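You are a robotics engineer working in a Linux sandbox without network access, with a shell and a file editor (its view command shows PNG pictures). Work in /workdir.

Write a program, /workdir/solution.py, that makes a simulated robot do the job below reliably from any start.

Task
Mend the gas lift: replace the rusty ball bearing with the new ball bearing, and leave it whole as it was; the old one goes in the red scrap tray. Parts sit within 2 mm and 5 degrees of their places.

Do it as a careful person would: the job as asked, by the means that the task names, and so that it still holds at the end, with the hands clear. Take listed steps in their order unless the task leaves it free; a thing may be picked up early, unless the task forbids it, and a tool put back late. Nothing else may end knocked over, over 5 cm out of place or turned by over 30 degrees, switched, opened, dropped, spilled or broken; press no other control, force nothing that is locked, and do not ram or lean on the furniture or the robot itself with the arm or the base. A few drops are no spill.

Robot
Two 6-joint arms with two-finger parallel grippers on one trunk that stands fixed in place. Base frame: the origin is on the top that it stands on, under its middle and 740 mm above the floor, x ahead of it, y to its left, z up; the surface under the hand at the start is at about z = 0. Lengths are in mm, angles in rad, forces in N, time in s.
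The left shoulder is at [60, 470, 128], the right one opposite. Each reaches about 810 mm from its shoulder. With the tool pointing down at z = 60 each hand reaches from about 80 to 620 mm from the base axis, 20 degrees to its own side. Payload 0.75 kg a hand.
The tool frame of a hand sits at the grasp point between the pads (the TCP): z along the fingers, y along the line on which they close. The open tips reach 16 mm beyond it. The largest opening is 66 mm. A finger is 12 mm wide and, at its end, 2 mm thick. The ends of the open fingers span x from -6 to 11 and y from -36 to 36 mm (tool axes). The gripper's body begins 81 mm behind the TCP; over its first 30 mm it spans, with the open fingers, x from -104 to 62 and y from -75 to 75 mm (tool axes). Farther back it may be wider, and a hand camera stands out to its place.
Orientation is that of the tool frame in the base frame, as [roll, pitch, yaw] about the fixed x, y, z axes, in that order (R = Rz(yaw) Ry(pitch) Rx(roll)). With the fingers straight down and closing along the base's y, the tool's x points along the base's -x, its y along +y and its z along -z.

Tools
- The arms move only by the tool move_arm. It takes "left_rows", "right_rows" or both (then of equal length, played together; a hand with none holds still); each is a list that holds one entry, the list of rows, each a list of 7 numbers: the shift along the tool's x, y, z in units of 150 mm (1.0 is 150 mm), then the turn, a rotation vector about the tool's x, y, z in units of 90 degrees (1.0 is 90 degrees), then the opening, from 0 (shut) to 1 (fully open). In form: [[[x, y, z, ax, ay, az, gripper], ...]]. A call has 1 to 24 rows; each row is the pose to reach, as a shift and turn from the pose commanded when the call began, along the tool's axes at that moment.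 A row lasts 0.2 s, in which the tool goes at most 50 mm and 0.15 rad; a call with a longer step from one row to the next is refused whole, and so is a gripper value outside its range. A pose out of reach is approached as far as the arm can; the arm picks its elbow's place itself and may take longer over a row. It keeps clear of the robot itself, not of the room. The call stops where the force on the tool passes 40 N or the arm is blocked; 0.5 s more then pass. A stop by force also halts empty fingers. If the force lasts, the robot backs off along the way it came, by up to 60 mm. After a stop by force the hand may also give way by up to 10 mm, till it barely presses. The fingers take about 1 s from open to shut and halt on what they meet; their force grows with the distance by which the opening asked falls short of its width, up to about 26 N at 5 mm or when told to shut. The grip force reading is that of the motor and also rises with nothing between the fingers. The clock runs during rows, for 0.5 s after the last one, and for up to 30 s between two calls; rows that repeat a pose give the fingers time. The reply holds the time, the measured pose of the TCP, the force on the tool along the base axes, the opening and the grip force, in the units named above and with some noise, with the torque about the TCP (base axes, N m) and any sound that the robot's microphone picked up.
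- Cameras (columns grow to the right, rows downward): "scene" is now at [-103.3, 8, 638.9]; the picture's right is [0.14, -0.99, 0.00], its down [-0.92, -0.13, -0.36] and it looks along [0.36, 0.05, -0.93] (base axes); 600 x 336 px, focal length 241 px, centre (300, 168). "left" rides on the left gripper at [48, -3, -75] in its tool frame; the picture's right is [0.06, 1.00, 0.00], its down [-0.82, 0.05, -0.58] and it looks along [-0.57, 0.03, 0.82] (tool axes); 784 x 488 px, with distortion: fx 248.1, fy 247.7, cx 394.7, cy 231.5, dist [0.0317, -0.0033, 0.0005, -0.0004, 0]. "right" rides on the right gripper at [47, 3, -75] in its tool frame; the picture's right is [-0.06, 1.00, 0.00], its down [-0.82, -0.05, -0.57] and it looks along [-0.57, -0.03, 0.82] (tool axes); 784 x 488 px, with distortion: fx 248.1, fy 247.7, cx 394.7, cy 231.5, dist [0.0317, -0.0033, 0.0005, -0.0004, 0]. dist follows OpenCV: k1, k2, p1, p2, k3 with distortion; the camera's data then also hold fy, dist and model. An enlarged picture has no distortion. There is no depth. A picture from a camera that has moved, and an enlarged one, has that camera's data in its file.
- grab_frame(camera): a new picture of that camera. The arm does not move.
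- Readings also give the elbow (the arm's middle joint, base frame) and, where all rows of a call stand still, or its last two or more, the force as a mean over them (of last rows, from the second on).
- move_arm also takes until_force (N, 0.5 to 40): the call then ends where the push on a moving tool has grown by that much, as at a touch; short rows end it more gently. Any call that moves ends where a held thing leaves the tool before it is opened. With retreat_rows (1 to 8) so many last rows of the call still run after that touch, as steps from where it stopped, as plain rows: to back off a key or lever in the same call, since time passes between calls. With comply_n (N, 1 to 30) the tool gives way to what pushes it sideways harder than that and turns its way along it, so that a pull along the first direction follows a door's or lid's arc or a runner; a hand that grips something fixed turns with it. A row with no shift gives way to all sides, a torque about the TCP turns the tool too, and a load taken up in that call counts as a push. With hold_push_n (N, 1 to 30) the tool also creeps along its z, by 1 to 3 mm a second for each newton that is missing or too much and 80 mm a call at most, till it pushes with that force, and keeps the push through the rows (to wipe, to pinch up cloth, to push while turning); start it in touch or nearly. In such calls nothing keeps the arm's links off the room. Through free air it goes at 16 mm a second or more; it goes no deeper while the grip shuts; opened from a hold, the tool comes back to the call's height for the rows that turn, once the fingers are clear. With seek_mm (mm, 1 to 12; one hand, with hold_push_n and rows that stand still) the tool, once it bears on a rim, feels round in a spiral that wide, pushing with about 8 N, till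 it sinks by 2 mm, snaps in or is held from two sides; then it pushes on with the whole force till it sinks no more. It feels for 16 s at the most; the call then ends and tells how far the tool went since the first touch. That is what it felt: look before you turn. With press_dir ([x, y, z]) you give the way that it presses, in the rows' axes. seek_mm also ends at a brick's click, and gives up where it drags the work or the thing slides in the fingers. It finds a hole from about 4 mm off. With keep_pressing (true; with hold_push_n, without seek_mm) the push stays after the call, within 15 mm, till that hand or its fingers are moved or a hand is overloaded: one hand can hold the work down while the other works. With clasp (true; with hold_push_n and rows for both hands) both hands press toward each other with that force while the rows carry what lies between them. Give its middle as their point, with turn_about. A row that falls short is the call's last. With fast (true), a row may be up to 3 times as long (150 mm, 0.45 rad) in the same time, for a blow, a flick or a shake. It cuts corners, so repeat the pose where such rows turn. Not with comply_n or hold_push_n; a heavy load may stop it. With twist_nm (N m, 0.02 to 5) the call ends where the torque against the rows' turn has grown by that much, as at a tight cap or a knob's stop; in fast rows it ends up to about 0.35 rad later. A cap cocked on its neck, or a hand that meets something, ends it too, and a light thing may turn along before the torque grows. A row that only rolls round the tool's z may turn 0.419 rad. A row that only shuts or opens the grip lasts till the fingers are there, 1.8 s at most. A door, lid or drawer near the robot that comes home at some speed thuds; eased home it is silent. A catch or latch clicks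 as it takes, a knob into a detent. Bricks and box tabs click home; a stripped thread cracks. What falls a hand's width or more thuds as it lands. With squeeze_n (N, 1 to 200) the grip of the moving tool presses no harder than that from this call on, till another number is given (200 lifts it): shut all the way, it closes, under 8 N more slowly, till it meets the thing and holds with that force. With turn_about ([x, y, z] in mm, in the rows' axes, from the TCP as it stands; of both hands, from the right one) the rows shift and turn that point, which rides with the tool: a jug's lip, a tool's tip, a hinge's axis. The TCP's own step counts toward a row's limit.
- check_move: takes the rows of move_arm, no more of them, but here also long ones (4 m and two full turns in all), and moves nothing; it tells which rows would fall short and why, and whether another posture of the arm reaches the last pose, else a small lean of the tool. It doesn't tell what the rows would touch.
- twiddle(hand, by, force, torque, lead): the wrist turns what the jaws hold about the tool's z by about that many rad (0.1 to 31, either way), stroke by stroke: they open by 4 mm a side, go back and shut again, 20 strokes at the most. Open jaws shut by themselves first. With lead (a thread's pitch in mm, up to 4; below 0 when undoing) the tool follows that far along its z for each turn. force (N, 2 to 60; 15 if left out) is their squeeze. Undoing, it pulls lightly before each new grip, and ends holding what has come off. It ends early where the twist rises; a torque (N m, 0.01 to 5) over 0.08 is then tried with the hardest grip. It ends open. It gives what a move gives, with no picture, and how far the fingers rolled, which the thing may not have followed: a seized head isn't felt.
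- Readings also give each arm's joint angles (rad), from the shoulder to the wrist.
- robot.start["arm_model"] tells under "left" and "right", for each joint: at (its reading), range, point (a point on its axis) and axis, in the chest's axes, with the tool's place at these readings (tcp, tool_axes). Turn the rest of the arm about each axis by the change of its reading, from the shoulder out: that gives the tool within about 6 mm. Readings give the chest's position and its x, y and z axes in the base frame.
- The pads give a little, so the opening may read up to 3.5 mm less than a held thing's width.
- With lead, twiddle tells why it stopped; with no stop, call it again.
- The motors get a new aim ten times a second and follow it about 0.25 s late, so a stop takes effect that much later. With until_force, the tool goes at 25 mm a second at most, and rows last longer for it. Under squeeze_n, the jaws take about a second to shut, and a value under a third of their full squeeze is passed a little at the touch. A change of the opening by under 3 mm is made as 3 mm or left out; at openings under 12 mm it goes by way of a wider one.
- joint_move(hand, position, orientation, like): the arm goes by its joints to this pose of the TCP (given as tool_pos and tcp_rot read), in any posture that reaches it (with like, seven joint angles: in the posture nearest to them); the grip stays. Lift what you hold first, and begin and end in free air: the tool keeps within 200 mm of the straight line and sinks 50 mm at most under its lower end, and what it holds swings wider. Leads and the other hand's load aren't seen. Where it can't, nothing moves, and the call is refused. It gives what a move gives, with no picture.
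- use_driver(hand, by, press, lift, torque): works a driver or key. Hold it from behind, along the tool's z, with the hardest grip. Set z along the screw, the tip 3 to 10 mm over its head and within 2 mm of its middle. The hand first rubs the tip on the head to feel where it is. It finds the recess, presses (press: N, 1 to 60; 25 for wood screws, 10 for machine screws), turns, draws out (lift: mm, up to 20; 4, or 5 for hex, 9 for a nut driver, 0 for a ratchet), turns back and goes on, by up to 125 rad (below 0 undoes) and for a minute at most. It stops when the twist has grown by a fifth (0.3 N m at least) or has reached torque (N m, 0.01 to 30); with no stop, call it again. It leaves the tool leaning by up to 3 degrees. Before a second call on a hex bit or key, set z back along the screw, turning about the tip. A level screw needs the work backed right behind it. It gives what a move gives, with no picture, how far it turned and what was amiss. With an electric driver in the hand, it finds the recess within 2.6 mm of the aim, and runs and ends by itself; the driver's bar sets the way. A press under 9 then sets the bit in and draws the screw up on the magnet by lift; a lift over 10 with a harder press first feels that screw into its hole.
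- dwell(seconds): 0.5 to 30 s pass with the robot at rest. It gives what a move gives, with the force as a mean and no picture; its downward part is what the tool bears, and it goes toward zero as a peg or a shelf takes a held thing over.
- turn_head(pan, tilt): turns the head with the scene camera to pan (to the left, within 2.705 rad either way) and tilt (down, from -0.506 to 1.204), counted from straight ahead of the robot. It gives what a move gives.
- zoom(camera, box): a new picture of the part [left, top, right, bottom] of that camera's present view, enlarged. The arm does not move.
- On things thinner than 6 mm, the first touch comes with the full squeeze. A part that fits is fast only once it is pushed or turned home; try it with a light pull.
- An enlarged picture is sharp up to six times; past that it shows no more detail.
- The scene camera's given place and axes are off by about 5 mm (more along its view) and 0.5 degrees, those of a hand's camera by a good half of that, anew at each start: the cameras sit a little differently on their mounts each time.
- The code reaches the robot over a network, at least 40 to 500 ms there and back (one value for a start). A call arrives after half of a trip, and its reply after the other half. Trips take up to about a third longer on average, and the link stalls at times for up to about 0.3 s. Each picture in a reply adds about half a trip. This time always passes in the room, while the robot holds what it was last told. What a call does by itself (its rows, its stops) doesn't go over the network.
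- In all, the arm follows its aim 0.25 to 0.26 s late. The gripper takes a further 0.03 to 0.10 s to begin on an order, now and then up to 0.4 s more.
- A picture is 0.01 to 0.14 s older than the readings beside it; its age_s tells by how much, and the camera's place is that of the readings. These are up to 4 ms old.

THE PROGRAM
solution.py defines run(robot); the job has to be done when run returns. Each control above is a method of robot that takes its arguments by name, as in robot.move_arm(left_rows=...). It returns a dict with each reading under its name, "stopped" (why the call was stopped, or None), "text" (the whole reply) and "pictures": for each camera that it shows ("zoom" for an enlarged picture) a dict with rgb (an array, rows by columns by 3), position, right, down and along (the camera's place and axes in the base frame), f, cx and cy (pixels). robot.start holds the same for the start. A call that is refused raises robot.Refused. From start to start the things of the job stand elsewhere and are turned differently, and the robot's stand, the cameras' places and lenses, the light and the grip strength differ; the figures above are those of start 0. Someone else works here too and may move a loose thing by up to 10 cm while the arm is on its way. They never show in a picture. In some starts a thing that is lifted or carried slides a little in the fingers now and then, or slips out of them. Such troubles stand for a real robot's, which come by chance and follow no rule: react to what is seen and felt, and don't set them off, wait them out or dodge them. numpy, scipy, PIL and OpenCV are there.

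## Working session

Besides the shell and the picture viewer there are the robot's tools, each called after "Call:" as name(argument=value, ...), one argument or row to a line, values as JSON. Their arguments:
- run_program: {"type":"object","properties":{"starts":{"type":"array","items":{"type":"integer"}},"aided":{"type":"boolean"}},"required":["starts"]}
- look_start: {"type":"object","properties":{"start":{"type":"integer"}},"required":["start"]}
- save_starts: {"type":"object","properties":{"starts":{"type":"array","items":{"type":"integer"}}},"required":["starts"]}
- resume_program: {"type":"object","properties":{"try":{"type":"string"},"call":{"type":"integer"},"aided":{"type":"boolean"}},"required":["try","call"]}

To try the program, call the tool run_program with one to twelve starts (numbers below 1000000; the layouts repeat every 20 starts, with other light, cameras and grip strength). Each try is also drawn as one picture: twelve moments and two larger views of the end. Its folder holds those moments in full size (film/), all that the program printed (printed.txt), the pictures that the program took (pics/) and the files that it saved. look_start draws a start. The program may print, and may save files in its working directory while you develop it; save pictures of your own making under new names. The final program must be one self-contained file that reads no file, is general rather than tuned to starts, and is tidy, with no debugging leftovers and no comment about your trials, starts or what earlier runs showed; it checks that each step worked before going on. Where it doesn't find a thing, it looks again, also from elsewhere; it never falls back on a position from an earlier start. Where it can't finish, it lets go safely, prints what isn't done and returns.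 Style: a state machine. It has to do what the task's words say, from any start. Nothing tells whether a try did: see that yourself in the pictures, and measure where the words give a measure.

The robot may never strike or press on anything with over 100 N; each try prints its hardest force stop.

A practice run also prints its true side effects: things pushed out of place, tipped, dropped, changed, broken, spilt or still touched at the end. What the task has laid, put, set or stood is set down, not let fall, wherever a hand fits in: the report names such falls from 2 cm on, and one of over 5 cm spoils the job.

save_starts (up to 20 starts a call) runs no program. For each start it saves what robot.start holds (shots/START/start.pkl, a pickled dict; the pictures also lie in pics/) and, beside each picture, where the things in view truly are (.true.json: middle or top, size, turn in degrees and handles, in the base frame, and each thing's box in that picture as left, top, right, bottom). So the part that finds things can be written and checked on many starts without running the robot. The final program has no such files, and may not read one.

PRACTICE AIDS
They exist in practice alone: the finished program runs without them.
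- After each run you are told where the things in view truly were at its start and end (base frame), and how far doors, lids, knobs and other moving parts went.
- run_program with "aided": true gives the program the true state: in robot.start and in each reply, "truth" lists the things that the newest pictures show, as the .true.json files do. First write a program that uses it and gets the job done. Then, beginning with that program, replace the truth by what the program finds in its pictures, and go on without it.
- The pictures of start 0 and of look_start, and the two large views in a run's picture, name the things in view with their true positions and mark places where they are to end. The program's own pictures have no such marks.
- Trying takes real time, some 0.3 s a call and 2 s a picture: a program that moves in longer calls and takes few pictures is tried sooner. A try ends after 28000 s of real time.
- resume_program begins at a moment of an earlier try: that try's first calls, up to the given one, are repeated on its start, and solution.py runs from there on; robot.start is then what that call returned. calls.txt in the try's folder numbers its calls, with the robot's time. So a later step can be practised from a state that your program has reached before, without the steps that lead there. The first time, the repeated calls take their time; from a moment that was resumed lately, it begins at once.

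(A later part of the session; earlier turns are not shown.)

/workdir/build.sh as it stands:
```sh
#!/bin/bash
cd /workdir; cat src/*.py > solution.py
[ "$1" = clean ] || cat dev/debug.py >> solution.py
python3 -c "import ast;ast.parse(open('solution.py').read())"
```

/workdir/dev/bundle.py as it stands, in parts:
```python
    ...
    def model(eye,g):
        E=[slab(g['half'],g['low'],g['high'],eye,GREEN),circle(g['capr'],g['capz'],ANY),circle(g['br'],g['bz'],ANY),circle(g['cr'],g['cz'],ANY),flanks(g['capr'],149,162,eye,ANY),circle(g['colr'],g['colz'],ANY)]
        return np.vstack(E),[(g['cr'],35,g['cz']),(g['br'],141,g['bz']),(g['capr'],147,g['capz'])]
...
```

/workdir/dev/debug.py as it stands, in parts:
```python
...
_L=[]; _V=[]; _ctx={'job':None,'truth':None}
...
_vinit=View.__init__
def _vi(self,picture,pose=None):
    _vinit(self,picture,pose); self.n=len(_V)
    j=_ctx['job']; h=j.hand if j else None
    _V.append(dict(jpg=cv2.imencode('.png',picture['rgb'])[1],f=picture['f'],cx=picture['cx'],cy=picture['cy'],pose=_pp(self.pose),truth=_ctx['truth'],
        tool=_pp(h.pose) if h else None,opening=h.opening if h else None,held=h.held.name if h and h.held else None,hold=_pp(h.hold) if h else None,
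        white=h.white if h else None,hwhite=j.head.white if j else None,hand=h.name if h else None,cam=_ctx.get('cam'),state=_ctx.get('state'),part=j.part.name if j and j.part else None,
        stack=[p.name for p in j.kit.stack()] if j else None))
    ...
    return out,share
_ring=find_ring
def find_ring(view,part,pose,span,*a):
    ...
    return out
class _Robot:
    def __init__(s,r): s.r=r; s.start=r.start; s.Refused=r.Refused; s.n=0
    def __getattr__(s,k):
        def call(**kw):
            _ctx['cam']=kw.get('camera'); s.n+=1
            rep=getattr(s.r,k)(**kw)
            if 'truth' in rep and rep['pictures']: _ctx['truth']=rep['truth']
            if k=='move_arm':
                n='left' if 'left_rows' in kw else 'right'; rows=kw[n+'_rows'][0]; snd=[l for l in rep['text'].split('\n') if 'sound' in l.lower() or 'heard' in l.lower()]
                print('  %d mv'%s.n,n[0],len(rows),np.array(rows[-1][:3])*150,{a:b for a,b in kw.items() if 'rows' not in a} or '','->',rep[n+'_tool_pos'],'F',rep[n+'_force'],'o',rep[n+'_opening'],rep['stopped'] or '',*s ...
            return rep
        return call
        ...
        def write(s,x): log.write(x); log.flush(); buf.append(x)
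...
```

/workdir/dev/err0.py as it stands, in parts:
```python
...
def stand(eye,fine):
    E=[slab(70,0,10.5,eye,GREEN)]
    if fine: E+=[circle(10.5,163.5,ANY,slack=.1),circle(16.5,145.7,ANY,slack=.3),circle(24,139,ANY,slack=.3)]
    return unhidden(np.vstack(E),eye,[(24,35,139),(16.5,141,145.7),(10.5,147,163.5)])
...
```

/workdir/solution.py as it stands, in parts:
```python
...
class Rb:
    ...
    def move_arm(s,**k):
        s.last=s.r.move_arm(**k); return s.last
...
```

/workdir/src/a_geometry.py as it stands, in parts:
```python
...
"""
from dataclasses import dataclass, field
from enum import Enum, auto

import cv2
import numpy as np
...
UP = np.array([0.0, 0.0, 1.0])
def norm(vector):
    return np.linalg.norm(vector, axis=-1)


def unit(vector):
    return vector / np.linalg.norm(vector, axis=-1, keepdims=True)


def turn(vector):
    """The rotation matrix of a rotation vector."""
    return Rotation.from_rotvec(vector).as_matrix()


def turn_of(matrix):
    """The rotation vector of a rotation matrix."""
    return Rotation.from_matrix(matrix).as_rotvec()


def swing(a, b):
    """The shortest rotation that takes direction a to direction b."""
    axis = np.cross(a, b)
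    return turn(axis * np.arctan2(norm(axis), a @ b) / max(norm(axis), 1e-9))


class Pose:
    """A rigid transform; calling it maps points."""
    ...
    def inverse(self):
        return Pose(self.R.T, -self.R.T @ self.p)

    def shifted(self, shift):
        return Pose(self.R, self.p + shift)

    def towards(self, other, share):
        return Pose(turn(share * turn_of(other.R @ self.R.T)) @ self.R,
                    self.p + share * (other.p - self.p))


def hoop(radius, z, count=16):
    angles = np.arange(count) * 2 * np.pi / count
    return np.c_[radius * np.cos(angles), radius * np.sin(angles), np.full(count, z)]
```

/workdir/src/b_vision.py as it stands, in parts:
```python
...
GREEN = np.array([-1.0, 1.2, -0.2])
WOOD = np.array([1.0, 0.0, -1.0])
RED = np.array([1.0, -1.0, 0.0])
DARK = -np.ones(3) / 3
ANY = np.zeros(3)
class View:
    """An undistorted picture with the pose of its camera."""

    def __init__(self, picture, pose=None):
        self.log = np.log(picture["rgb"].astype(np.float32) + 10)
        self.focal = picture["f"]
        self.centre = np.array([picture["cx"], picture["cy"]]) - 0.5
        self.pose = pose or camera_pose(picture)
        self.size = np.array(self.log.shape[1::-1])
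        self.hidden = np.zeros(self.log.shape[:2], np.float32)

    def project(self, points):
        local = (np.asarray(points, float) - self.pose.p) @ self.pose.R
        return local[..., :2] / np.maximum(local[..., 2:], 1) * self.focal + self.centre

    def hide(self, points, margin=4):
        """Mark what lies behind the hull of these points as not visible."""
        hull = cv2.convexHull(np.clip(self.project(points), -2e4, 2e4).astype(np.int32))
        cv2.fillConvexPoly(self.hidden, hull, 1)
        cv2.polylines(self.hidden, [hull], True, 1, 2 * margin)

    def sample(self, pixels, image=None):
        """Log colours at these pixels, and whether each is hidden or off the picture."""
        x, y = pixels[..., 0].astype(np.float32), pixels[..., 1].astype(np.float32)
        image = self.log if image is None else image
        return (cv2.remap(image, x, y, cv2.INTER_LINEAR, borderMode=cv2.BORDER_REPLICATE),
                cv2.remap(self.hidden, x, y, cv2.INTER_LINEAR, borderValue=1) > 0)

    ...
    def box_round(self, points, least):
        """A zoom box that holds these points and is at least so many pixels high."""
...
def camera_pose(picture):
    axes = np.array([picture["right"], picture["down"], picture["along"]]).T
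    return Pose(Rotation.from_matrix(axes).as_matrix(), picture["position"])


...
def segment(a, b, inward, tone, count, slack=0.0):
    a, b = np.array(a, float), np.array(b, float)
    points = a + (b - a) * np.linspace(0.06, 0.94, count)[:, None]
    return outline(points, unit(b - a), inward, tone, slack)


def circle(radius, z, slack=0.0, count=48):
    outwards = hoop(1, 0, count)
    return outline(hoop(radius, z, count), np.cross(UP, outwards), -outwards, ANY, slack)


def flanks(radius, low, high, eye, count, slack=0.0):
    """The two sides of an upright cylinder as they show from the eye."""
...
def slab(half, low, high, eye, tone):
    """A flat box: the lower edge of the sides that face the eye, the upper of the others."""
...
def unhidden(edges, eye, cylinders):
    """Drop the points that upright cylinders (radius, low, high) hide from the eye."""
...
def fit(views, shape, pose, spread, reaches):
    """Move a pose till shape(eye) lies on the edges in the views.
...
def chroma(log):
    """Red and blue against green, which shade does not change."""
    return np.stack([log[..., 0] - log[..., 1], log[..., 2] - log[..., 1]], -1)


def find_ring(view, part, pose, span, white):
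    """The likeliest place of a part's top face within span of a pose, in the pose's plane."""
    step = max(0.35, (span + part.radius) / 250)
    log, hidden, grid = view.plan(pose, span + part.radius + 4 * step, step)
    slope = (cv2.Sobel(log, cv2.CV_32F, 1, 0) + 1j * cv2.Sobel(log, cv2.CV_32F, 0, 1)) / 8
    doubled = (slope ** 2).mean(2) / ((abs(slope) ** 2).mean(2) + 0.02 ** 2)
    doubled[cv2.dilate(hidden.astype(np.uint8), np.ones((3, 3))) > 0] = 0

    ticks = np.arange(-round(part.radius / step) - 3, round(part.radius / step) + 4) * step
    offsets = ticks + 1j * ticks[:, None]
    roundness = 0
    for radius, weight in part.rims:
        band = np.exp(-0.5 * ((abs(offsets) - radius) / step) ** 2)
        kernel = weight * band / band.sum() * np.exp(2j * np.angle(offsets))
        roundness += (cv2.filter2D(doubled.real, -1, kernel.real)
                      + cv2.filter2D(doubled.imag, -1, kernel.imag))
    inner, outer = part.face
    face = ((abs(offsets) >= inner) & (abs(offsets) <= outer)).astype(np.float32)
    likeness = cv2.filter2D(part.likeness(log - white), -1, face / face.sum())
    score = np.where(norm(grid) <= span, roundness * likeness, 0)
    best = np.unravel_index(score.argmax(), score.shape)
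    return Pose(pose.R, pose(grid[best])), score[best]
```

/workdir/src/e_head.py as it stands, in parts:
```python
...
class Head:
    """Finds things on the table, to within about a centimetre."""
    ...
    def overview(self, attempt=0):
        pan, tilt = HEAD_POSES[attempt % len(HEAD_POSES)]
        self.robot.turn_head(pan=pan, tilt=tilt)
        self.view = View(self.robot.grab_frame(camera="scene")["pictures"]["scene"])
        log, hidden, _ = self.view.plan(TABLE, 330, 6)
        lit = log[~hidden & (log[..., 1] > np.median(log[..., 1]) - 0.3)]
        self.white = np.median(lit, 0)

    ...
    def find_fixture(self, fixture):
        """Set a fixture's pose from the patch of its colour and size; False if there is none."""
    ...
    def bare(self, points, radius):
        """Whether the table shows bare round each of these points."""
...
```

```bash
cd /workdir && python3 - <<'E'
p='src/a_geometry.py'; s=open(p).read()
s=s.replace("from dataclasses import dataclass, field\nfrom enum import Enum, auto\n","from dataclasses import dataclass\nfrom enum import Enum, auto\nfrom itertools import product\n")
s=s.replace('''    def towards(self, other, share):
        return Pose(turn(share * turn_of(other.R @ self.R.T)) @ self.R,
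                    self.p + share * (other.p - self.p))
''','''    def way_to(self, other):
        """The shift and the turn, about its own origin, that take this pose to another."""
        return np.r_[other.p - self.p, turn_of(other.R @ self.R.T)]

    def moved(self, way):
        return Pose(turn(way[3:]) @ self.R, self.p + way[:3])

    def towards(self, other, share):
        return self.moved(share * self.way_to(other))
''')
s=s.rstrip('\n')+'''


def lattice(spans, step):
    """The points of a grid that reaches so far from the origin along each axis."""
    ticks = [np.arange(-round(span / step), round(span / step) + 1) * step for span in spans]
    return np.stack(np.meshgrid(*ticks), -1).reshape(-1, 3)


'''
open(p,'w').write(s)

p='src/b_vision.py'; s=open(p).read()
s=s[:s.index('def find_ring')]+'''def match(view, shape, pose, shifts, blur):
    """How well a shape lies on the picture's edges at each of these shifts of its pose."""
    edges = shape(pose.inverse()(view.pose.p))
    points = pose(edges[:, :3])
    tangent = unit(view.project(points + 0.1 * edges[:, 3:6] @ pose.R.T) - view.project(points))
    across = np.c_[tangent[:, 1] ** 2 - tangent[:, 0] ** 2, -2 * tangent.prod(1)]
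    sigma = max(blur * view.focal / norm(pose.p - view.pose.p), 0.7)
    smooth = cv2.GaussianBlur(view.log, (0, 0), sigma) * sigma / 3.2
    dx, dy = cv2.Sobel(smooth, cv2.CV_32F, 1, 0), cv2.Sobel(smooth, cv2.CV_32F, 0, 1)
    doubled = np.dstack([(dx ** 2 - dy ** 2).mean(2), 2 * (dx * dy).mean(2)])
    doubled /= (dx ** 2 + dy ** 2).mean(2, keepdims=True) + 0.06 ** 2
    found, hidden = view.sample(view.project(points + shifts[:, None]), doubled)
    return ((found * across).sum(2) * ~hidden).sum(1) / np.maximum((~hidden).sum(1), len(points) / 2)


'''
s=s.replace('''        self.hidden = np.zeros(self.log.shape[:2], np.float32)
''','''        self.hidden = np.zeros(self.log.shape[:2], np.float32)
''')
open(p,'w').write(s)
E
cat > src/c_things.py <<'E'
# ---------------------------------------------------------------- the things of the job

ROD_RADIUS, ROD_TOP, ROD_BEVEL = 5.0, 158.0, 1.5
BOARD_TOP, PEG_SEAT, PEG_TOP, PEG_RADIUS = 12.0, 22.0, 28.0, 10.0
PEGS = np.array([[-50, 50, 0], [50, 50, 0], [50, -50, 0], [-50, -50, 0]])
TRAY_FLOOR = 4.0


@dataclass(eq=False)
class Fixture:
    """A box-shaped thing against which places are measured."""
    name: str
    half: tuple
    floor: float          # the height at which a thing lies on it
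    edge_heights: tuple   # the heights of the edges on its near and on its far side
    tone: np.ndarray
    pose: Pose = None

    def corners(self, margin=0.0):
        signs = np.array([[1, 1], [1, -1], [-1, -1], [-1, 1]])
        return np.c_[signs * np.add(self.half, margin), np.full(4, self.edge_heights[1])]

    def shape(self, eye):
        return slab(self.half, *self.edge_heights, eye, self.tone)

    def distance(self, points):
        """How far points lie outside it, seen from above; negative inside."""
        beyond = abs(self.pose.inverse()(points)[..., :2]) - self.half
        return norm(np.maximum(beyond, 0)) + np.minimum(beyond.max(-1), 0)

    def site(self, point):
        """The site on it below a point."""
        foot = np.r_[self.pose.inverse()(point)[:2], self.floor]
        return Site(self, foot, self.floor, self.floor)


@dataclass
class Site:
    """A place for a part, in a fixture's frame."""
    fixture: Fixture
    foot: np.ndarray   # the middle of the part's underside
    floor: float       # the fingertips stay above this height
    tip: float         # the top of the rod or peg through the part, else the foot's height

    @property
    def place(self):
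        return self.fixture.pose(self.foot)

    @property
    def on_rod(self):
        return self.tip == ROD_TOP


@dataclass(eq=False)
class Part:
    """A round part. Its frame sits in the middle of its top face, with z upwards."""
    name: str
    radius: float
    height: float
    bevel: float
    bore: float
    seat: float        # the height of its foot on the rod
    depth: float       # how far below its top the fingertips take it
    colour: tuple      # the chroma of its top face under white light
    site: Site = None

    def hull(self, margin=0.0):
        radius = self.radius + margin
        return np.vstack([hoop(radius, margin), hoop(radius, -self.height - margin)])

    def face(self):
        """Points on its top face."""
        inner, outer = self.bore + 1.2, self.radius - self.bevel - 0.8
        return np.vstack([hoop(inner + share * (outer - inner), 0, 11) for share in (0.2, 0.9)])

    def shape(self, eye, rod=0.0):
        """Its edges as they show from the eye, with a rod standing so far out of it."""
        edges = [circle(self.radius, -self.bevel), circle(self.radius - self.bevel, 0),
                 circle(self.radius, 0.4 - self.height)]
        if self.height > 15:
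            edges.append(flanks(self.radius, -self.height, -self.bevel, eye, 12))
        if self.bore:
            edges.append(circle(self.bore, 0, count=24))
        cylinders = [(self.radius, 0.4 - self.height, -self.bevel)]
        if self.bore and rod > 0:
            cylinders.append((ROD_RADIUS, -self.height, rod))
        return unhidden(np.vstack(edges), eye, cylinders)


class Kit:
    """The fixtures and the parts, with what is known of their places."""

    def __init__(self):
        self.table = Fixture("table", (0, 0), 0, (0, 0), ANY, Pose())
        self.stand = Fixture("stand", (70, 70), 14, (0, 13.7), GREEN)
        self.board = Fixture("board", (90, 90), BOARD_TOP, (BOARD_TOP, BOARD_TOP), WOOD)
        self.tray = Fixture("scrap tray", (75, 60), TRAY_FLOOR, (0, 35), RED)
        self.cap = Part("retaining cap", 11.05, 18, 1.5, 0, 147, 13, (1.1, -0.7))
        self.brass = Part("brass washer", 17.1, 5, 0.4, 5.8, 141, 9, (0.3, -1.0))
        self.column = Part("column", 23.85, 105.5, 1.8, 5.8, 35.3, 24, (0, 0))
        self.bright = Part("bright washer", 13.8, 5, 0.5, 5.8, 132, 8, (0, 0))
        self.rusty = Part("rusty bearing", 12.5, 9, 0.5, 5.8, 123, 10, (0.7, -0.5))
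        self.new = Part("new bearing", 12.5, 9, 0.5, 5.8, 123, 11, (-0.5, 0.5))
        self.dark = Part("dark washer", 11.5, 5, 0.4, 5.8, 118, 0, (0, 0))
        self.parts = [self.dark, self.rusty, self.new, self.bright, self.column, self.brass,
                      self.cap]
        for part in self.parts:
            if part is not self.new:
                part.site = self.rod_site(part)

    def rod_site(self, part):
        floor = part.seat if part in (self.brass, self.cap) else 0
        return Site(self.stand, part.seat * UP, floor, ROD_TOP)

    def peg_site(self, peg):
        return Site(self.board, peg + PEG_SEAT * UP, BOARD_TOP, PEG_TOP)

    def stack(self):
        """The parts on the rod, from below."""
        return [part for part in self.parts if part.site and part.site.on_rod]

    def stand_shape(self, eye):
        """The stand with the rim of its uppermost part and what shows of the rod."""
        stack = self.stack()
        top = stack[-1]
        face = top.seat + top.height
        edges = [self.stand.shape(eye), circle(top.radius, face - top.bevel, slack=0.5)]
        if top is self.cap:
            edges.append(circle(top.radius - top.bevel, face))
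        else:
            edges.append(circle(ROD_RADIUS, ROD_TOP - ROD_BEVEL, count=24))
            edges.append(circle(ROD_RADIUS - ROD_BEVEL, ROD_TOP, count=16))
            edges.append(flanks(ROD_RADIUS, face, ROD_TOP - ROD_BEVEL, eye, 8))
        cylinders = [(part.radius, part.seat, part.seat + part.height - part.bevel)
                     for part in stack]
        cylinders += [(ROD_RADIUS, 96, ROD_TOP - ROD_BEVEL), (14, 0, 96)]
        return unhidden(np.vstack(edges), eye, cylinders)

    def obstacles(self):
        """The places and heights of the tall things on the table."""
        tall = [(self.stand.pose.p, self.cap.seat + self.cap.height)]
        site = self.column.site
        if site and not site.on_rod:
            tall.append((site.place, site.foot[2] + self.column.height))
        return tall


E
cat > src/d_hand.py <<'E'
# ---------------------------------------------------------------- the hands

FULL_OPENING = 66.0
TIP_Z, TIP_X = 15.4, (-0.9, 9.2)   # the fingertip's edge in the tool frame
PAD_X = 3.0                        # the middle of a pad
WRIST, ARM_REACH = 200.0, 572.0    # tool to wrist, and shoulder to wrist with some to spare
STICTION = np.radians([0.25, 0.42, 0.38, 0.12, 0.12, 0.28])   # how far friction holds a joint back
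SCATTER = np.radians([0.13, 0.13, 0.13, 0.13, 0.13, 0.2])     # how exactly it comes to rest


class Trouble(Exception):
    """A step did not work."""


class Dropped(Trouble):
    """The part has left the fingers."""


def finger(side, opening):
    """Corners of a finger in the tool frame: five along its outline, then its root."""
    corners = np.array([[11.8, 9.2, 0.4], [TIP_X[1], 1.6, TIP_Z], [TIP_X[1], 0, TIP_Z],
                        [TIP_X[0], 0, TIP_Z], [-10, 2.5, -9.6],
                        [-19, 5, -35], [19, 30, -35], [19, 0, -35]])
    corners[:, 1] = side * (corners[:, 1] + opening / 2)
    return corners


def finger_shape(opening):
    edges = []
    for side in (-1, 1):
        corners = finger(side, opening)
        for k in (0, 2, 3):
            inward = corners[5:].mean(0) - corners[k] if k != 2 else [0, side, 0]
            edges.append(segment(corners[k], corners[k + 1], inward, DARK, 10))
    return np.vstack(edges)


class Hand:
    """One arm with its gripper and camera.

    The arm's readings are a little wrong. Its poses here have the position that it reads,
    and the orientation that it reads turned by a lean, which the camera measures.
    """

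    def __init__(self, robot, name):
        self.robot, self.name = robot, name
        self.model = robot.start["arm_model"][name]
        self.shoulder = np.add(robot.start["chest position"], self.model["point"][1])
        self.lean = Pose()
        self.offsets = {None: np.zeros(3)}   # from the head camera's places to these, by fixture
        self.read(robot.start)
        self.aim = self.pose                 # the pose last commanded
        self.sag = np.zeros(6)               # how far each joint trails, friction aside
        self.grip = FULL_OPENING             # the opening last commanded
        self.lens = View(robot.start["pictures"][name])
        self.mount = self.pose.inverse() * self.lens.pose
        self.mount_error = np.zeros(3)
        self.white = np.zeros(3, np.float32)
        self.held, self.hold = None, None    # the part in the fingers, and its pose in the tool

    def read(self, reply):
        rotation = Rotation.from_euler("xyz", reply[self.name + "_tcp_rot"]).as_matrix()
        self.pose = Pose(rotation, reply[self.name + "_tool_pos"]) * self.lean
        self.angles = np.array(reply[self.name + "_joint angles"])
        self.opening = reply[self.name + "_opening"]

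    # ---- seeing

    def look(self, points, least=82):
        """An enlarged picture of these points; self.pose becomes the pose it was taken at."""
        self.lens.pose = self.pose * self.mount.shifted(self.mount_error)
        reply = self.robot.zoom(camera=self.name, box=self.lens.box_round(points, least))
        picture = reply["pictures"]["zoom"]
        self.pose = camera_pose(picture) * self.mount.inverse() * self.lean
        return View(picture, self.pose * self.mount.shifted(self.mount_error), self.white)

    def mask(self, view, held=True):
        """Hide what the fingers, and the part in them, cover."""
        view.hidden[:] = 0
        for side in (-1, 1):
            view.hide(self.pose(finger(side, self.opening)))
        if held and self.held:
            view.hide((self.pose * self.hold)(self.held.hull()), 6)
        return view

    def calibrate(self):
        """Find the camera's true place from the fingertips, and its colour cast."""
        tips = np.vstack([finger(side, self.opening + 10)[:5] for side in (-1, 1)])
        view = self.look(self.pose(tips))
        seen, share = fit([view], lambda eye: finger_shape(self.opening), self.pose,
                          [1e-4] * 3 + [5] * 3, [10, 7, 4, 2, 1])
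        if share < 0.7:
            return False
        self.mount_error -= self.pose.inverse()(seen.p)
        background = view.log[self.mask(view).hidden == 0]
        self.white += np.median(background - background[:, 1:2], 0)
        return True

    def sees(self, fixture):
        """Where a fixture lies in this hand's frame."""
        return fixture.pose.shifted(self.offsets.get(fixture, self.offsets[None]))

    def align(self, fixture, seen, views):
        """Correct the lean and the offset so that a fixture lies where it was seen."""
        righted = Pose(fixture.pose.R @ seen.R.T @ self.pose.R, self.pose.p)
        change, correction = self.pose.inverse() * righted, righted * self.pose.inverse()
        self.lean, self.aim, self.pose = self.lean * change, self.aim * change, righted
        self.offsets[None] = self.offsets[fixture] = correction(seen.p) - fixture.pose.p
        for view in views:
            view.pose = correction * view.pose

    # ---- reach

    def facing(self, point, tilt=0.0):
        """The tool pointing down, with its camera looking away from the shoulder."""
        away = point - self.shoulder
        return (turn(UP * np.arctan2(away[1], away[0])) @ turn([0, -tilt, 0])
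                @ np.diag([-1.0, 1.0, -1.0]))

    def tilt_for(self, point):
        """How far the fingers must point outwards for the arm to reach a point."""
        for tilt in np.radians(np.arange(0, 45, 3)):
            if norm(point - WRIST * self.facing(point, tilt)[:, 2] - self.shoulder) < ARM_REACH:
                break
        return tilt

    def jacobian(self):
        """The tool's shift and turn for a small turn of each joint."""
        chain, axes, pivots = Pose(), [], []
        for axis, pivot, angle in zip(np.array(self.model["axis"]), self.model["point"],
                                      self.angles - self.model["at"]):
            if axis.any():
                axes.append(chain.R @ axis)
                pivots.append(chain(pivot))
                chain = chain * Pose(turn(angle * axis), pivot - turn(angle * axis) @ pivot)
        return np.c_[np.cross(axes, chain(self.model["tcp"]) - pivots), axes].T

    # ---- moving

    def play(self, poses, pace=30.0, **options):
        """Command the tool through these poses, at pace mm a row; True unless it stopped."""
        path, last = [], self.aim
        for pose in poses:
            way = last.way_to(pose)
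            count = int(np.ceil(max(norm(way[:3]) / pace, norm(way[3:]) / 0.12, 1e-3)))
            path += [last.towards(pose, k / count) for k in range(1, count + 1)]
            last = pose
        return all(self.send(path[first:first + 24], options) for first in range(0, len(path), 24))

    def send(self, path, options):
        steps = [self.lean * self.aim.inverse() * pose * self.lean.inverse() for pose in path]
        rows = [np.r_[step.p / 150, turn_of(step.R) / (np.pi / 2), self.grip / FULL_OPENING].tolist()
                for step in steps]
        before = self.angles
        reply = self.robot.move_arm(**{self.name + "_rows": [rows]}, **options)
        self.read(reply)
        jacobian = self.jacobian()
        if reply["stopped"]:
            self.aim = self.pose.moved(jacobian @ self.sag)
        else:
            self.aim = path[-1]
            lag = np.linalg.lstsq(jacobian, self.pose.way_to(self.aim), rcond=1e-6)[0]
            turned = (self.angles - before)[np.any(self.model["axis"], 1)]
            slid = self.sag + 0.7 * (lag - STICTION * np.sign(turned) - self.sag)
            self.sag = np.clip(np.where(abs(turned) > SCATTER, slid, self.sag),
                               lag - STICTION - SCATTER, lag + STICTION + SCATTER)
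        if self.held and self.opening < 2 * self.held.radius - 6:
            raise Dropped(f"the {self.held.name} slipped out of the fingers")
        return not reply["stopped"]

    def set_opening(self, opening):
        self.grip = min(opening, FULL_OPENING)
        for _ in range(3):
            before = self.opening
            self.play([self.aim])
            if abs(self.opening - self.grip) < 2 or (self.grip == 0 and self.opening < before - 2):
                return

    def travel(self, goal, obstacles):
        """Go to a pose through free air, rising over the tall things on the way."""
        hang = TIP_Z
        if self.held:
            hang = max(hang, self.hold(self.held.hull())[:, 2].max())
        count = int(norm((goal.p - self.pose.p)[:2]) / 25) + 1
        route = [self.aim.towards(goal, k / count) for k in range(count + 1)]
        for pose in route:
            heights = [top - max(norm((pose.p - place)[:2]) - 80, 0) for place, top in obstacles]
            pose.p[2] = max(pose.p[2], max(35, *heights) + hang + 22)
        if not self.play(route + [goal], pace=35):
            raise Trouble(f"the {self.name} arm was stopped on its way")
        if norm(goal.p - self.pose.p) > 30:
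            self.aim = self.pose
            raise Trouble(f"the {self.name} arm fell short")

    def commands(self, goal, point):
        """Two commands for a straight move: one takes up the joints' friction, one arrives.

        A joint that moves comes to rest a little at random, so only those joints move that
        bring the given point of the tool nearer. None if no joint does.
        """
        jacobian = self.jacobian()
        lever = np.eye(6)
        lever[:3, 3:] = np.cross(self.pose.R @ point, np.eye(3))
        weigh = np.diag([1, 1, 0.6, 65, 65, 20]) @ lever
        way = self.pose.way_to(goal)
        options = []
        for chosen in product((0, 1), repeat=6):
            effect = weigh @ jacobian * chosen
            turns = np.linalg.lstsq(effect, weigh @ way, rcond=1e-6)[0] * chosen
            cost = norm(weigh @ way - effect @ turns) ** 2 + ((effect * SCATTER) ** 2).sum()
            options.append((cost, turns))
        turns = min(options, key=lambda option: option[0])[1]
        if not turns.any():
            return None
        friction = STICTION * np.sign(turns)
        return (self.pose.moved(jacobian @ (self.sag + 0.7 * friction)),
                goal.moved(jacobian @ (self.sag + friction + turns) - way))

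    def steer(self, goal, point=np.zeros(3), tolerance=0.6, tries=8, pace=15):
        """Bring the tool to a pose near by; returns how far the given point of it is off."""
        for attempt in range(tries + 1):
            miss = goal(point) - self.pose(point)
            tilt = norm(self.pose.way_to(goal)[3:5])
            there = max(norm(miss[:2]), 0.7 * abs(miss[2]), 50 * tilt) < tolerance
            commands = None if there or attempt == tries else self.commands(goal, point)
            if commands is None:
                return miss
            if not self.play(commands, pace):
                raise Trouble(f"the {self.name} hand met something")

    def press(self, goal, point, force):
        """Move down towards a pose till the tool meets this force; True if it did."""
        ready, end = self.commands(goal, point)
        self.play([ready])
        return not self.play([end], pace=4, until_force=force)


E
python3 - <<'E'
p='/workdir/src/b_vision.py'; s=open(p).read()
s=s.replace('''    def __init__(self, picture, pose=None):
        self.log = np.log(picture["rgb"].astype(np.float32) + 10)
''','''    def __init__(self, picture, pose=None, white=0.0):
        self.log = np.log(picture["rgb"].astype(np.float32) + 10) - white
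''')
open(p,'w').write(s)
E
cat > src/f_job.py <<'E'
# ---------------------------------------------------------------- the job

HOVER = 45.0   # the gap under the hand, or under what it holds, for the first look


class State(Enum):
    SURVEY = auto()
    NEXT = auto()
    APPROACH = auto()
    GRASP = auto()
    LIFT = auto()
    CARRY = auto()
    SET_DOWN = auto()
    CHECK = auto()
    FINISH = auto()
    END = auto()


class Job:
    def __init__(self, robot):
        self.robot = robot
        self.kit = kit = Kit()
        self.head = Head(robot)
        self.left, self.right = Hand(robot, "left"), Hand(robot, "right")
        self.moves = [(kit.cap, "board"), (kit.brass, "board"), (kit.column, "table"),
                      (kit.bright, "board"), (kit.rusty, "board"), (kit.rusty, "tray"),
                      (kit.new, "rod"), (kit.bright, "rod"), (kit.column, "rod"),
                      (kit.brass, "rod"), (kit.cap, "rod")]
        self.hand = self.right
        self.part = self.target = self.seen = None
        self.tilt = 0.0

    def run(self):
        state = State.SURVEY
        while state is not State.END:
            try:
                state = getattr(self, state.name.lower())()
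            except Dropped as trouble:
                print("DROP", trouble, state, self.hand.pose.p)
                self.hand.held = None
                self.robot.dwell(seconds=2)
                if state is not State.LIFT:
                    raise
                self.part.site = self.source
                self.hand.set_opening(66)
                self.hand.steer(self.hand.pose.shifted(50 * UP), tries=1)
                state = State.APPROACH

    # ---- states

    def survey(self):
        kit = self.kit
        for hand in (self.left, self.right):
            if not hand.calibrate():
                raise Trouble("no fingertips")
        self.head.overview()
        for fixture in (kit.stand, kit.board, kit.tray):
            if not self.head.find_fixture(fixture):
                raise Trouble("no " + fixture.name)
        kit.new.site = kit.peg_site(PEGS[0])
        return State.NEXT

    def next(self):
        if not self.moves:
            return State.FINISH
        self.part, goal = self.moves[0]
        hand = self.left if goal == "tray" else self.right
        if hand is not self.hand:
            self.rest(self.hand)
            self.hand = hand
        self.target = self.choose_site(goal)
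        self.tilt = max(hand.tilt_for(self.hover_point(site))
                        for site in (self.part.site, self.target))
        return State.APPROACH

    def approach(self):
        hand, part, site = self.hand, self.part, self.part.site
        hand.grip = min(2 * part.radius + (8 if part is self.kit.brass else 14), FULL_OPENING)
        self.seen = self.expected(site)
        hand.travel(self.grasp_pose(HOVER), self.kit.obstacles())
        self.seen = self.find_part(site, self.sight(site), self.expected(site))
        return State.GRASP

    def grasp(self):
        hand, part, site = self.hand, self.part, self.part.site
        hand.steer(self.grasp_pose(8), tolerance=1.5)
        view = hand.mask(hand.look(self.seen(part.hull(5))))
        self.seen = self.find_part(site, view, self.seen, 3)
        hand.steer(self.grasp_pose(3 - self.depth()), tolerance=0.8)
        hand.steer(self.grasp_pose(), tolerance=0.8, tries=2)
        hand.set_opening(0)
        if abs(hand.opening - 2 * part.radius) > 3.5:
            raise Trouble("missed")
        hold = hand.pose.inverse() * self.seen
        print("   grasp", hold.p)
        hand.held, hand.hold = part, hold.shifted([0, -hold.p[1], 0])
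        return State.LIFT

    def lift(self):
        hand, part = self.hand, self.part
        site = self.source = part.site
        self.measure_hold(rod=site.tip - site.foot[2] - part.height)
        part.site = None
        start = hand.pose
        if site.on_rod and part is self.kit.column:
            for height in (60, 85, 100):
                hand.steer(self.placing_pose(site, height), self.middle(), tolerance=0.8, tries=2)
            self.sight(site)
            self.measure_hold()
            for height in (100, 112, 124, 136, 150, 170):
                print("   miss", hand.steer(self.placing_pose(site, height), self.foot(), tries=3))
        else:
            rise = site.tip - site.foot[2] + 12
            for height in np.linspace(0, rise, int(rise / 15) + 2)[1:]:
                hand.steer(start.shifted(height * UP), tolerance=1.5, tries=2)
        return State.CARRY

    def carry(self):
        site = self.target
        self.hand.travel(self.placing_pose(site, site.tip + HOVER), self.kit.obstacles())
        return State.SET_DOWN

    def set_down(self):
        hand, part, site = self.hand, self.part, self.target
        self.measure_hold()
        self.sight(site)
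        if site.on_rod:
            hand.steer(self.placing_pose(site, site.tip + 5), self.foot(), tolerance=1.0)
            self.measure_hold()
            self.sight(site)
            print("   miss", hand.steer(self.placing_pose(site, site.tip + 3), self.foot()))
            if part is self.kit.column:
                for height in (142, 120, 100, 80, 62):
                    print("   miss", hand.steer(self.placing_pose(site, height), self.middle(), tries=3))
        else:
            hand.steer(self.placing_pose(site, site.tip + 10), self.foot(), tolerance=2)
        cap = part is self.kit.cap and site.on_rod
        hand.press(self.placing_pose(site, site.foot[2] - (20 if cap else 10)), self.foot(), 28 if cap else 6)
        print("short by", part.name, hand.pose(self.foot()) - hand.sees(site.fixture)(site.foot))
        hand.held = None
        hand.set_opening(2 * part.radius + 12)
        part.site = site
        return State.CHECK

    def check(self):
        hand, part, site = self.hand, self.part, self.target
        hand.steer(hand.pose.shifted((part.depth + 30) * UP), tries=1)
        seen = self.find_part(site, self.sight(site), self.expected(site))
        if not site.on_rod:
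            part.site = site.fixture.site(seen.p - hand.sees(site.fixture).p + site.fixture.pose.p)
        self.moves.pop(0)
        return State.NEXT

    def finish(self):
        self.rest(self.hand)
        return State.END

    # ---- places and poses

    def choose_site(self, goal):
        kit, part = self.kit, self.part
        if goal == "rod":
            return kit.rod_site(part)
        if goal == "tray":
            return kit.tray.site(kit.tray.pose.p)
        if goal == "table":
            fixture, points = kit.table, kit.stand.pose.p + lattice((250, 250, 0), 10)
            reach = norm((points - self.right.shoulder)[:, :2])
            free = ((reach > 210) & (reach < 430) & (kit.stand.distance(points) > 70)
                    & (kit.board.distance(points) > 110) & (norm(points) > 150)
                    & self.head.bare(points, 40))
            cost = norm(points - kit.stand.pose.p)
        else:
            fixture, points = kit.board, kit.board.pose(lattice((65, 65, 0), 5))
            things = [(peg, PEG_RADIUS) for peg in kit.board.pose(PEGS)]
            things += [(other.site.place, other.radius) for other in kit.parts if other.site]
            things += [(place, 90) for place, _ in kit.obstacles()]
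            free = np.all([norm((points - place)[:, :2]) > part.radius + radius + 18
                           for place, radius in things], 0)
            hands = (self.left, self.right) if part is kit.rusty else (self.right,)
            cost = np.max([norm(points - hand.shoulder) for hand in hands], 0)
        return fixture.site(points[free][cost[free].argmin()])

    def hover_point(self, site):
        return site.place + (site.tip - site.foot[2] + self.part.height + HOVER) * UP

    def expected(self, site):
        """The pose of the part on a site, in the hand's frame."""
        return self.hand.sees(site.fixture) * Pose(p=site.foot + self.part.height * UP)

    def depth(self):
        """How far below the part's top the middle of the fingertips goes."""
        part, site = self.part, self.part.site
        room = site.foot[2] + part.height - site.floor - 0.8 - 5 * np.sin(self.tilt)
        return min(part.depth, room)

    def grasp_pose(self, gap=None):
        """The tool's pose for taking the part, or with its fingertips a gap above it."""
        R, depth = self.hand.facing(self.seen.p, self.tilt), self.depth()
        pose = Pose(R, self.seen(-depth / 2 * UP) - R @ [PAD_X, 0, TIP_Z - depth / 2])
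        return pose if gap is None else pose.shifted((depth + gap) * UP)

    def foot(self):
        """The middle of the held part's underside, in the tool frame."""
        return self.hand.hold(-self.part.height * UP)

    def middle(self):
        return self.hand.hold(-self.part.height / 2 * UP)

    def placing_pose(self, site, height):
        """The tool's pose that holds the part upright over a site, its foot at a height."""
        hand = self.hand
        goal = hand.sees(site.fixture)([*site.foot[:2], height])
        R = hand.facing(goal, self.tilt)
        R = swing(R @ hand.hold.axis, UP) @ R
        return Pose(R, goal - R @ self.foot())

    def rest(self, hand):
        point = np.array([hand.shoulder[0] + 240, hand.shoulder[1], 310])
        hand.grip = FULL_OPENING
        hand.travel(Pose(hand.facing(point), point), self.kit.obstacles())

    # ---- looking

    def sight(self, site):
        """Measure where a site's fixture lies, and return a close picture of the site."""
        hand, kit, fixture = self.hand, self.kit, site.fixture
        if fixture is not kit.table:
            pose = hand.sees(fixture)
            wide = hand.mask(hand.look(pose(fixture.corners(25))))
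            known = fixture in hand.offsets
            spread = [0.02, 0.02, 0.04, 10, 10, 5] if known else [0.07] * 3 + [20] * 3
            pose, share = fit([wide], fixture.shape, pose, spread, [30, 20, 10, 4, 2])
            if share < 0.5:
                raise Trouble(f"the {fixture.name} is not where it was")
            hand.align(fixture, pose, [wide])
        if site.on_rod:
            detail = np.vstack([hoop(kit.stack()[-1].radius + 6, z) for z in (120, ROD_TOP + 8)])
        else:
            detail = site.foot + self.part.height * UP + self.part.hull(18)
        close = hand.mask(hand.look(hand.sees(fixture)(detail)))
        if site.on_rod:
            pose, share = fit([wide, close], kit.stand_shape, hand.sees(fixture),
                              [0.006] * 3 + [2] * 3, [2, 1.2, 0.8, 0.5])
            hand.align(fixture, pose, [close])
        return close

    def find_part(self, site, view, pose, span=15):
        part = self.part
        rod = site.tip - site.foot[2] - part.height
        shape = lambda eye: part.shape(eye, rod)
        shifts = lattice([1.5 if site.on_rod else span] * 2 + [0], 0.5)
        scores = match(view, shape, pose, shifts, 0.3)
        pose = pose.shifted(shifts[scores.argmax()])
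        pose, share = fit([view], shape, pose, [1e-4] * 3 + [1, 1, 3 if site.fixture is self.kit.table else 0.5], [1, 0.6, 0.3])
        note(view, part, pose, scores.max(), share)
        return pose

    def measure_hold(self, rod=0.0):
        """Measure how the part lies in the fingers."""
        hand, part = self.hand, self.part
        view = hand.mask(hand.look((hand.pose * hand.hold)(part.hull(5))), held=False)
        view.pose = hand.pose.inverse() * view.pose
        shape = lambda eye: part.shape(eye, rod)
        shifts = lattice((3, 1, 4), 0.5)
        scores = match(view, shape, hand.hold, shifts, 0.3)
        pose = hand.hold.shifted(shifts[(scores - 0.01 * norm(shifts)).argmax()])
        pose, share = fit([view], shape, pose, [0.02, 0.04, 1e-4, 1, 1, 1], [1, 0.6, 0.3])
        print("   hold", pose.p, np.degrees(pose.axis), "change", pose.p - hand.hold.p, np.degrees(pose.axis - hand.hold.axis))
        note(view, part, pose, scores.max(), share)
        hand.hold = pose


def run(robot):
    Job(robot).run()
E
python3 - <<'E'
p='/workdir/dev/debug.py'; s=open(p).read()
s=s.replace("def _vi(self,picture,pose=None):\n    _vinit(self,picture,pose)","def _vi(self,picture,pose=None,white=0.0):\n    _vinit(self,picture,pose,white)")
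a=s.index("_ring=find_ring"); b=s.index("class _Robot")
s=s[:a]+'''def note(view,part,pose,score,share):
    c,h=view.sample(view.project(pose(part.face()))[None]); c=np.median(c[~h],0) if (~h).any() else np.zeros(3)
    _L[-1].update(part=part.name,score=score,colour=c)
    print('   NOTE',part.name,'score %.2f share %.2f'%(score,share),'chroma',chroma(c),'lum %.2f'%c[1])
'''+s[b:]
s=s.replace("rep['stopped'] or '',*snd)","(rep['stopped'] or '')[17:],*snd)")
open(p,'w').write(s)
p='/workdir/src/e_head.py'; s=open(p).read()
E
./build.sh
```

```text
(no output)
```

Call:
run_program(
  starts=[1,0],
  aided=true,
)

```text
start 1: the program ran to its end; ended at 10 s after 10 calls; force stops 0; side effects: none; picture: runs/011_start1/film.png
truly, at the start (base frame, mm): gas lift stand middle [204.0, -151.0, 79.0], turned -124.0 degrees; new ball bearing middle [204.0, 125.0, 27.0], turned -89.0 degrees; lift column middle [204.0, -151.0, 88.0], turned -124.0 degrees; brass end washer middle [204.0, -151.0, 143.0], turned -124.0 degrees; retaining cap middle [204.0, -151.0, 156.0], turned -124.0 degrees; scrap tray top [236.0, 268.0, 4.0], turned -87.0 degrees; gas lift leaflet middle [473.0, 53.0, 133.0], turned -94.0 degrees; red scrap tray middle [236.0, 268.0, 18.0], turned -87.0 degrees; bearing board middle [255.0, 76.0, 14.0], turned -89.0 degrees
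truly, at the end (base frame, mm): gas lift stand middle [204.0, -151.0, 79.0], turned -124.0 degrees; new ball bearing middle [204.0, 125.0, 27.0], turned -89.0 degrees; lift column middle [204.0, -151.0, 88.0], turned -124.0 degrees; brass end washer middle [204.0, -151.0, 143.0], turned -124.0 degrees; retaining cap middle [204.0, -151.0, 156.0], turned -124.0 degrees; scrap tray top [236.0, 268.0, 4.0], turned -87.0 degrees; bearing board middle [255.0, 76.0, 14.0], turned -89.0 degrees; gas lift leaflet middle [473.0, 53.0, 133.0], turned -94.0 degrees; red scrap tray middle [236.0, 268.0, 18.0], turned -87.0 degrees
Traceback (most recent call last):
cv2.error: OpenCV(4.12.0) /io/opencv/modules/imgproc/src/filter.simd.hpp:3096: error: (-213:The function/feature is not implemented) Unsupported combination of buffer format (=22), and destination for real 9 s

start 0: the program ran to its end; ended at 8 s after 10 calls; force stops 0; side effects: none; picture: runs/011_start0/film.png
truly, at the start (base frame, mm): gas lift stand middle [18.0, -153.0, 79.0], turned -79.0 degrees; new ball bearing middle [98.0, 134.0, 27.0], turned -90.0 degrees; lift column middle [18.0, -153.0, 88.0], turned -79.0 degrees; brass end washer middle [18.0, -153.0, 143.0], turned -79.0 degrees; retaining cap middle [18.0, -153.0, 156.0], turned -79.0 degrees; scrap tray top [127.0, 281.0, 4.0], turned -87.0 degrees; red scrap tray middle [127.0, 281.0, 18.0], turned -87.0 degrees
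truly, at the end (base frame, mm): gas lift stand middle [18.0, -153.0, 79.0], turned -79.0 degrees; new ball bearing middle [98.0, 134.0, 27.0], turned -90.0 degrees; lift column middle [18.0, -153.0, 88.0], turned -79.0 degrees; brass end washer middle [18.0, -153.0, 143.0], turned -79.0 degrees; retaining cap middle [18.0, -153.0, 156.0], turned -79.0 degrees; scrap tray top [127.0, 281.0, 4.0], turned -87.0 degrees; bearing board middle [149.0, 84.0, 14.0], turned -90.0 degrees; gas lift leaflet middle [363.0, 35.0, 133.0], turned -88.0 degrees; red scrap tray middle [127.0, 281.0, 18.0], turned -87.0 degrees
Traceback (most recent call last):
cv2.error: OpenCV(4.12.0) /io/opencv/modules/imgproc/src/filter.simd.hpp:3096: error: (-213:The function/feature is not implemented) Unsupported combination of buffer format (=22), and destination for real 8 s
```

```bash
cd /workdir && sed -i 's|    sigma = max(blur \* view.focal / norm(pose.p - view.pose.p), 0.7)|    sigma = float(max(blur * view.focal / norm(pose.p - view.pose.p), 0.7))|' src/b_vision.py && ./build.sh
```

```text
(no output)
```

Call:
run_program(
  starts=[1,0],
  aided=true,
)

```text
start 1: the program ran to its end; ended at 321 s after 253 calls; force stops 0; side effects: lift high race is still touched; picture: runs/012_start1/film.png
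truly, at the start (base frame, mm): gas lift stand middle [204.0, -151.0, 79.0], turned -124.0 degrees; new ball bearing middle [204.0, 125.0, 27.0], turned -89.0 degrees; lift column middle [204.0, -151.0, 88.0], turned -124.0 degrees; brass end washer middle [204.0, -151.0, 143.0], turned -124.0 degrees; retaining cap middle [204.0, -151.0, 156.0], turned -124.0 degrees; scrap tray top [236.0, 268.0, 4.0], turned -87.0 degrees; gas lift leaflet middle [473.0, 53.0, 133.0], turned -94.0 degrees; red scrap tray middle [236.0, 268.0, 18.0], turned -87.0 degrees; bearing board middle [255.0, 76.0, 14.0], turned -89.0 degrees
truly, at the end (base frame, mm): gas lift stand middle [204.0, -151.0, 79.0], turned -124.0 degrees; rod bumper middle [204.0, -151.0, 107.0], turned -124.0 degrees; new ball bearing middle [204.0, -152.0, 128.0], turned -99.0 degrees; bright race washer middle [201.0, -151.0, 173.0], turned -120.0 degrees; lift column middle [95.0, -251.0, 53.0], turned -107.0 degrees; brass end washer middle [189.0, 68.0, 15.0], turned -114.0 degrees; retaining cap middle [245.0, 11.0, 21.0], turned -122.0 degrees; rusty ball bearing middle [238.0, 272.0, 9.0], turned -109.0 degrees; scrap tray top [238.0, 272.0, 4.0], turned -87.0 degrees; bearing board middle [255.0, 76.0, 14.0], turned -89.0 degrees; gas lift leaflet middle [473.0, 53.0, 133.0], turned -94.0 degrees; red scrap tray middle [238.0, 272.0, 18.0], turned -87.0 degrees
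short by retaining cap [ 0.53  0.81 -0.15]
short by brass washer [ 0.33 -1.37  0.82]
short by column [0.13 0.08 0.07]
short by bright washer [-0.6  -0.76  4.95]
short by rusty bearing [-0.55 -1.52  1.35]
short by rusty bearing [-0.05 -0.21 -0.68]
short by new bearing [ 2.7   1.45 -2.54]
Traceback (most recent call last):
<run_path>.Trouble: the stand is not where it was real 269 s

start 0: the program ran to its end; ended at 126 s after 122 calls; force stops 0; side effects: lift high race is still touched; picture: runs/012_start0/film.png
truly, at the start (base frame, mm): gas lift stand middle [18.0, -153.0, 79.0], turned -79.0 degrees; new ball bearing middle [98.0, 134.0, 27.0], turned -90.0 degrees; lift column middle [18.0, -153.0, 88.0], turned -79.0 degrees; brass end washer middle [18.0, -153.0, 143.0], turned -79.0 degrees; retaining cap middle [18.0, -153.0, 156.0], turned -79.0 degrees; scrap tray top [127.0, 281.0, 4.0], turned -87.0 degrees; red scrap tray middle [127.0, 281.0, 18.0], turned -87.0 degrees
truly, at the end (base frame, mm): gas lift stand middle [18.0, -153.0, 79.0], turned -79.0 degrees; rod bumper middle [18.0, -153.0, 107.0], turned -79.0 degrees; dark race washer middle [18.0, -153.0, 121.0], turned -79.0 degrees; new ball bearing middle [98.0, 134.0, 27.0], turned -90.0 degrees; bright race washer middle [52.0, -40.0, 132.0], turned -86.0 degrees; lift column middle [-118.0, -174.0, 53.0], turned -57.0 degrees; retaining cap middle [140.0, 16.0, 21.0], turned -97.0 degrees; rusty ball bearing middle [18.0, -154.0, 128.0], turned -80.0 degrees; scrap tray top [127.0, 281.0, 4.0], turned -87.0 degrees; bearing board middle [149.0, 84.0, 14.0], turned -90.0 degrees; gas lift leaflet middle [363.0, 35.0, 133.0], turned -88.0 degrees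; red scrap tray middle [127.0, 281.0, 18.0], turned -87.0 degrees
short by retaining cap [-0.3   0.05  0.17]
short by brass washer [ 0.22 -2.12  0.46]
short by column [ 1.88 -0.85  1.32]
Traceback (most recent call last):
<run_path>.Trouble: the right arm fell short real 130 s
```

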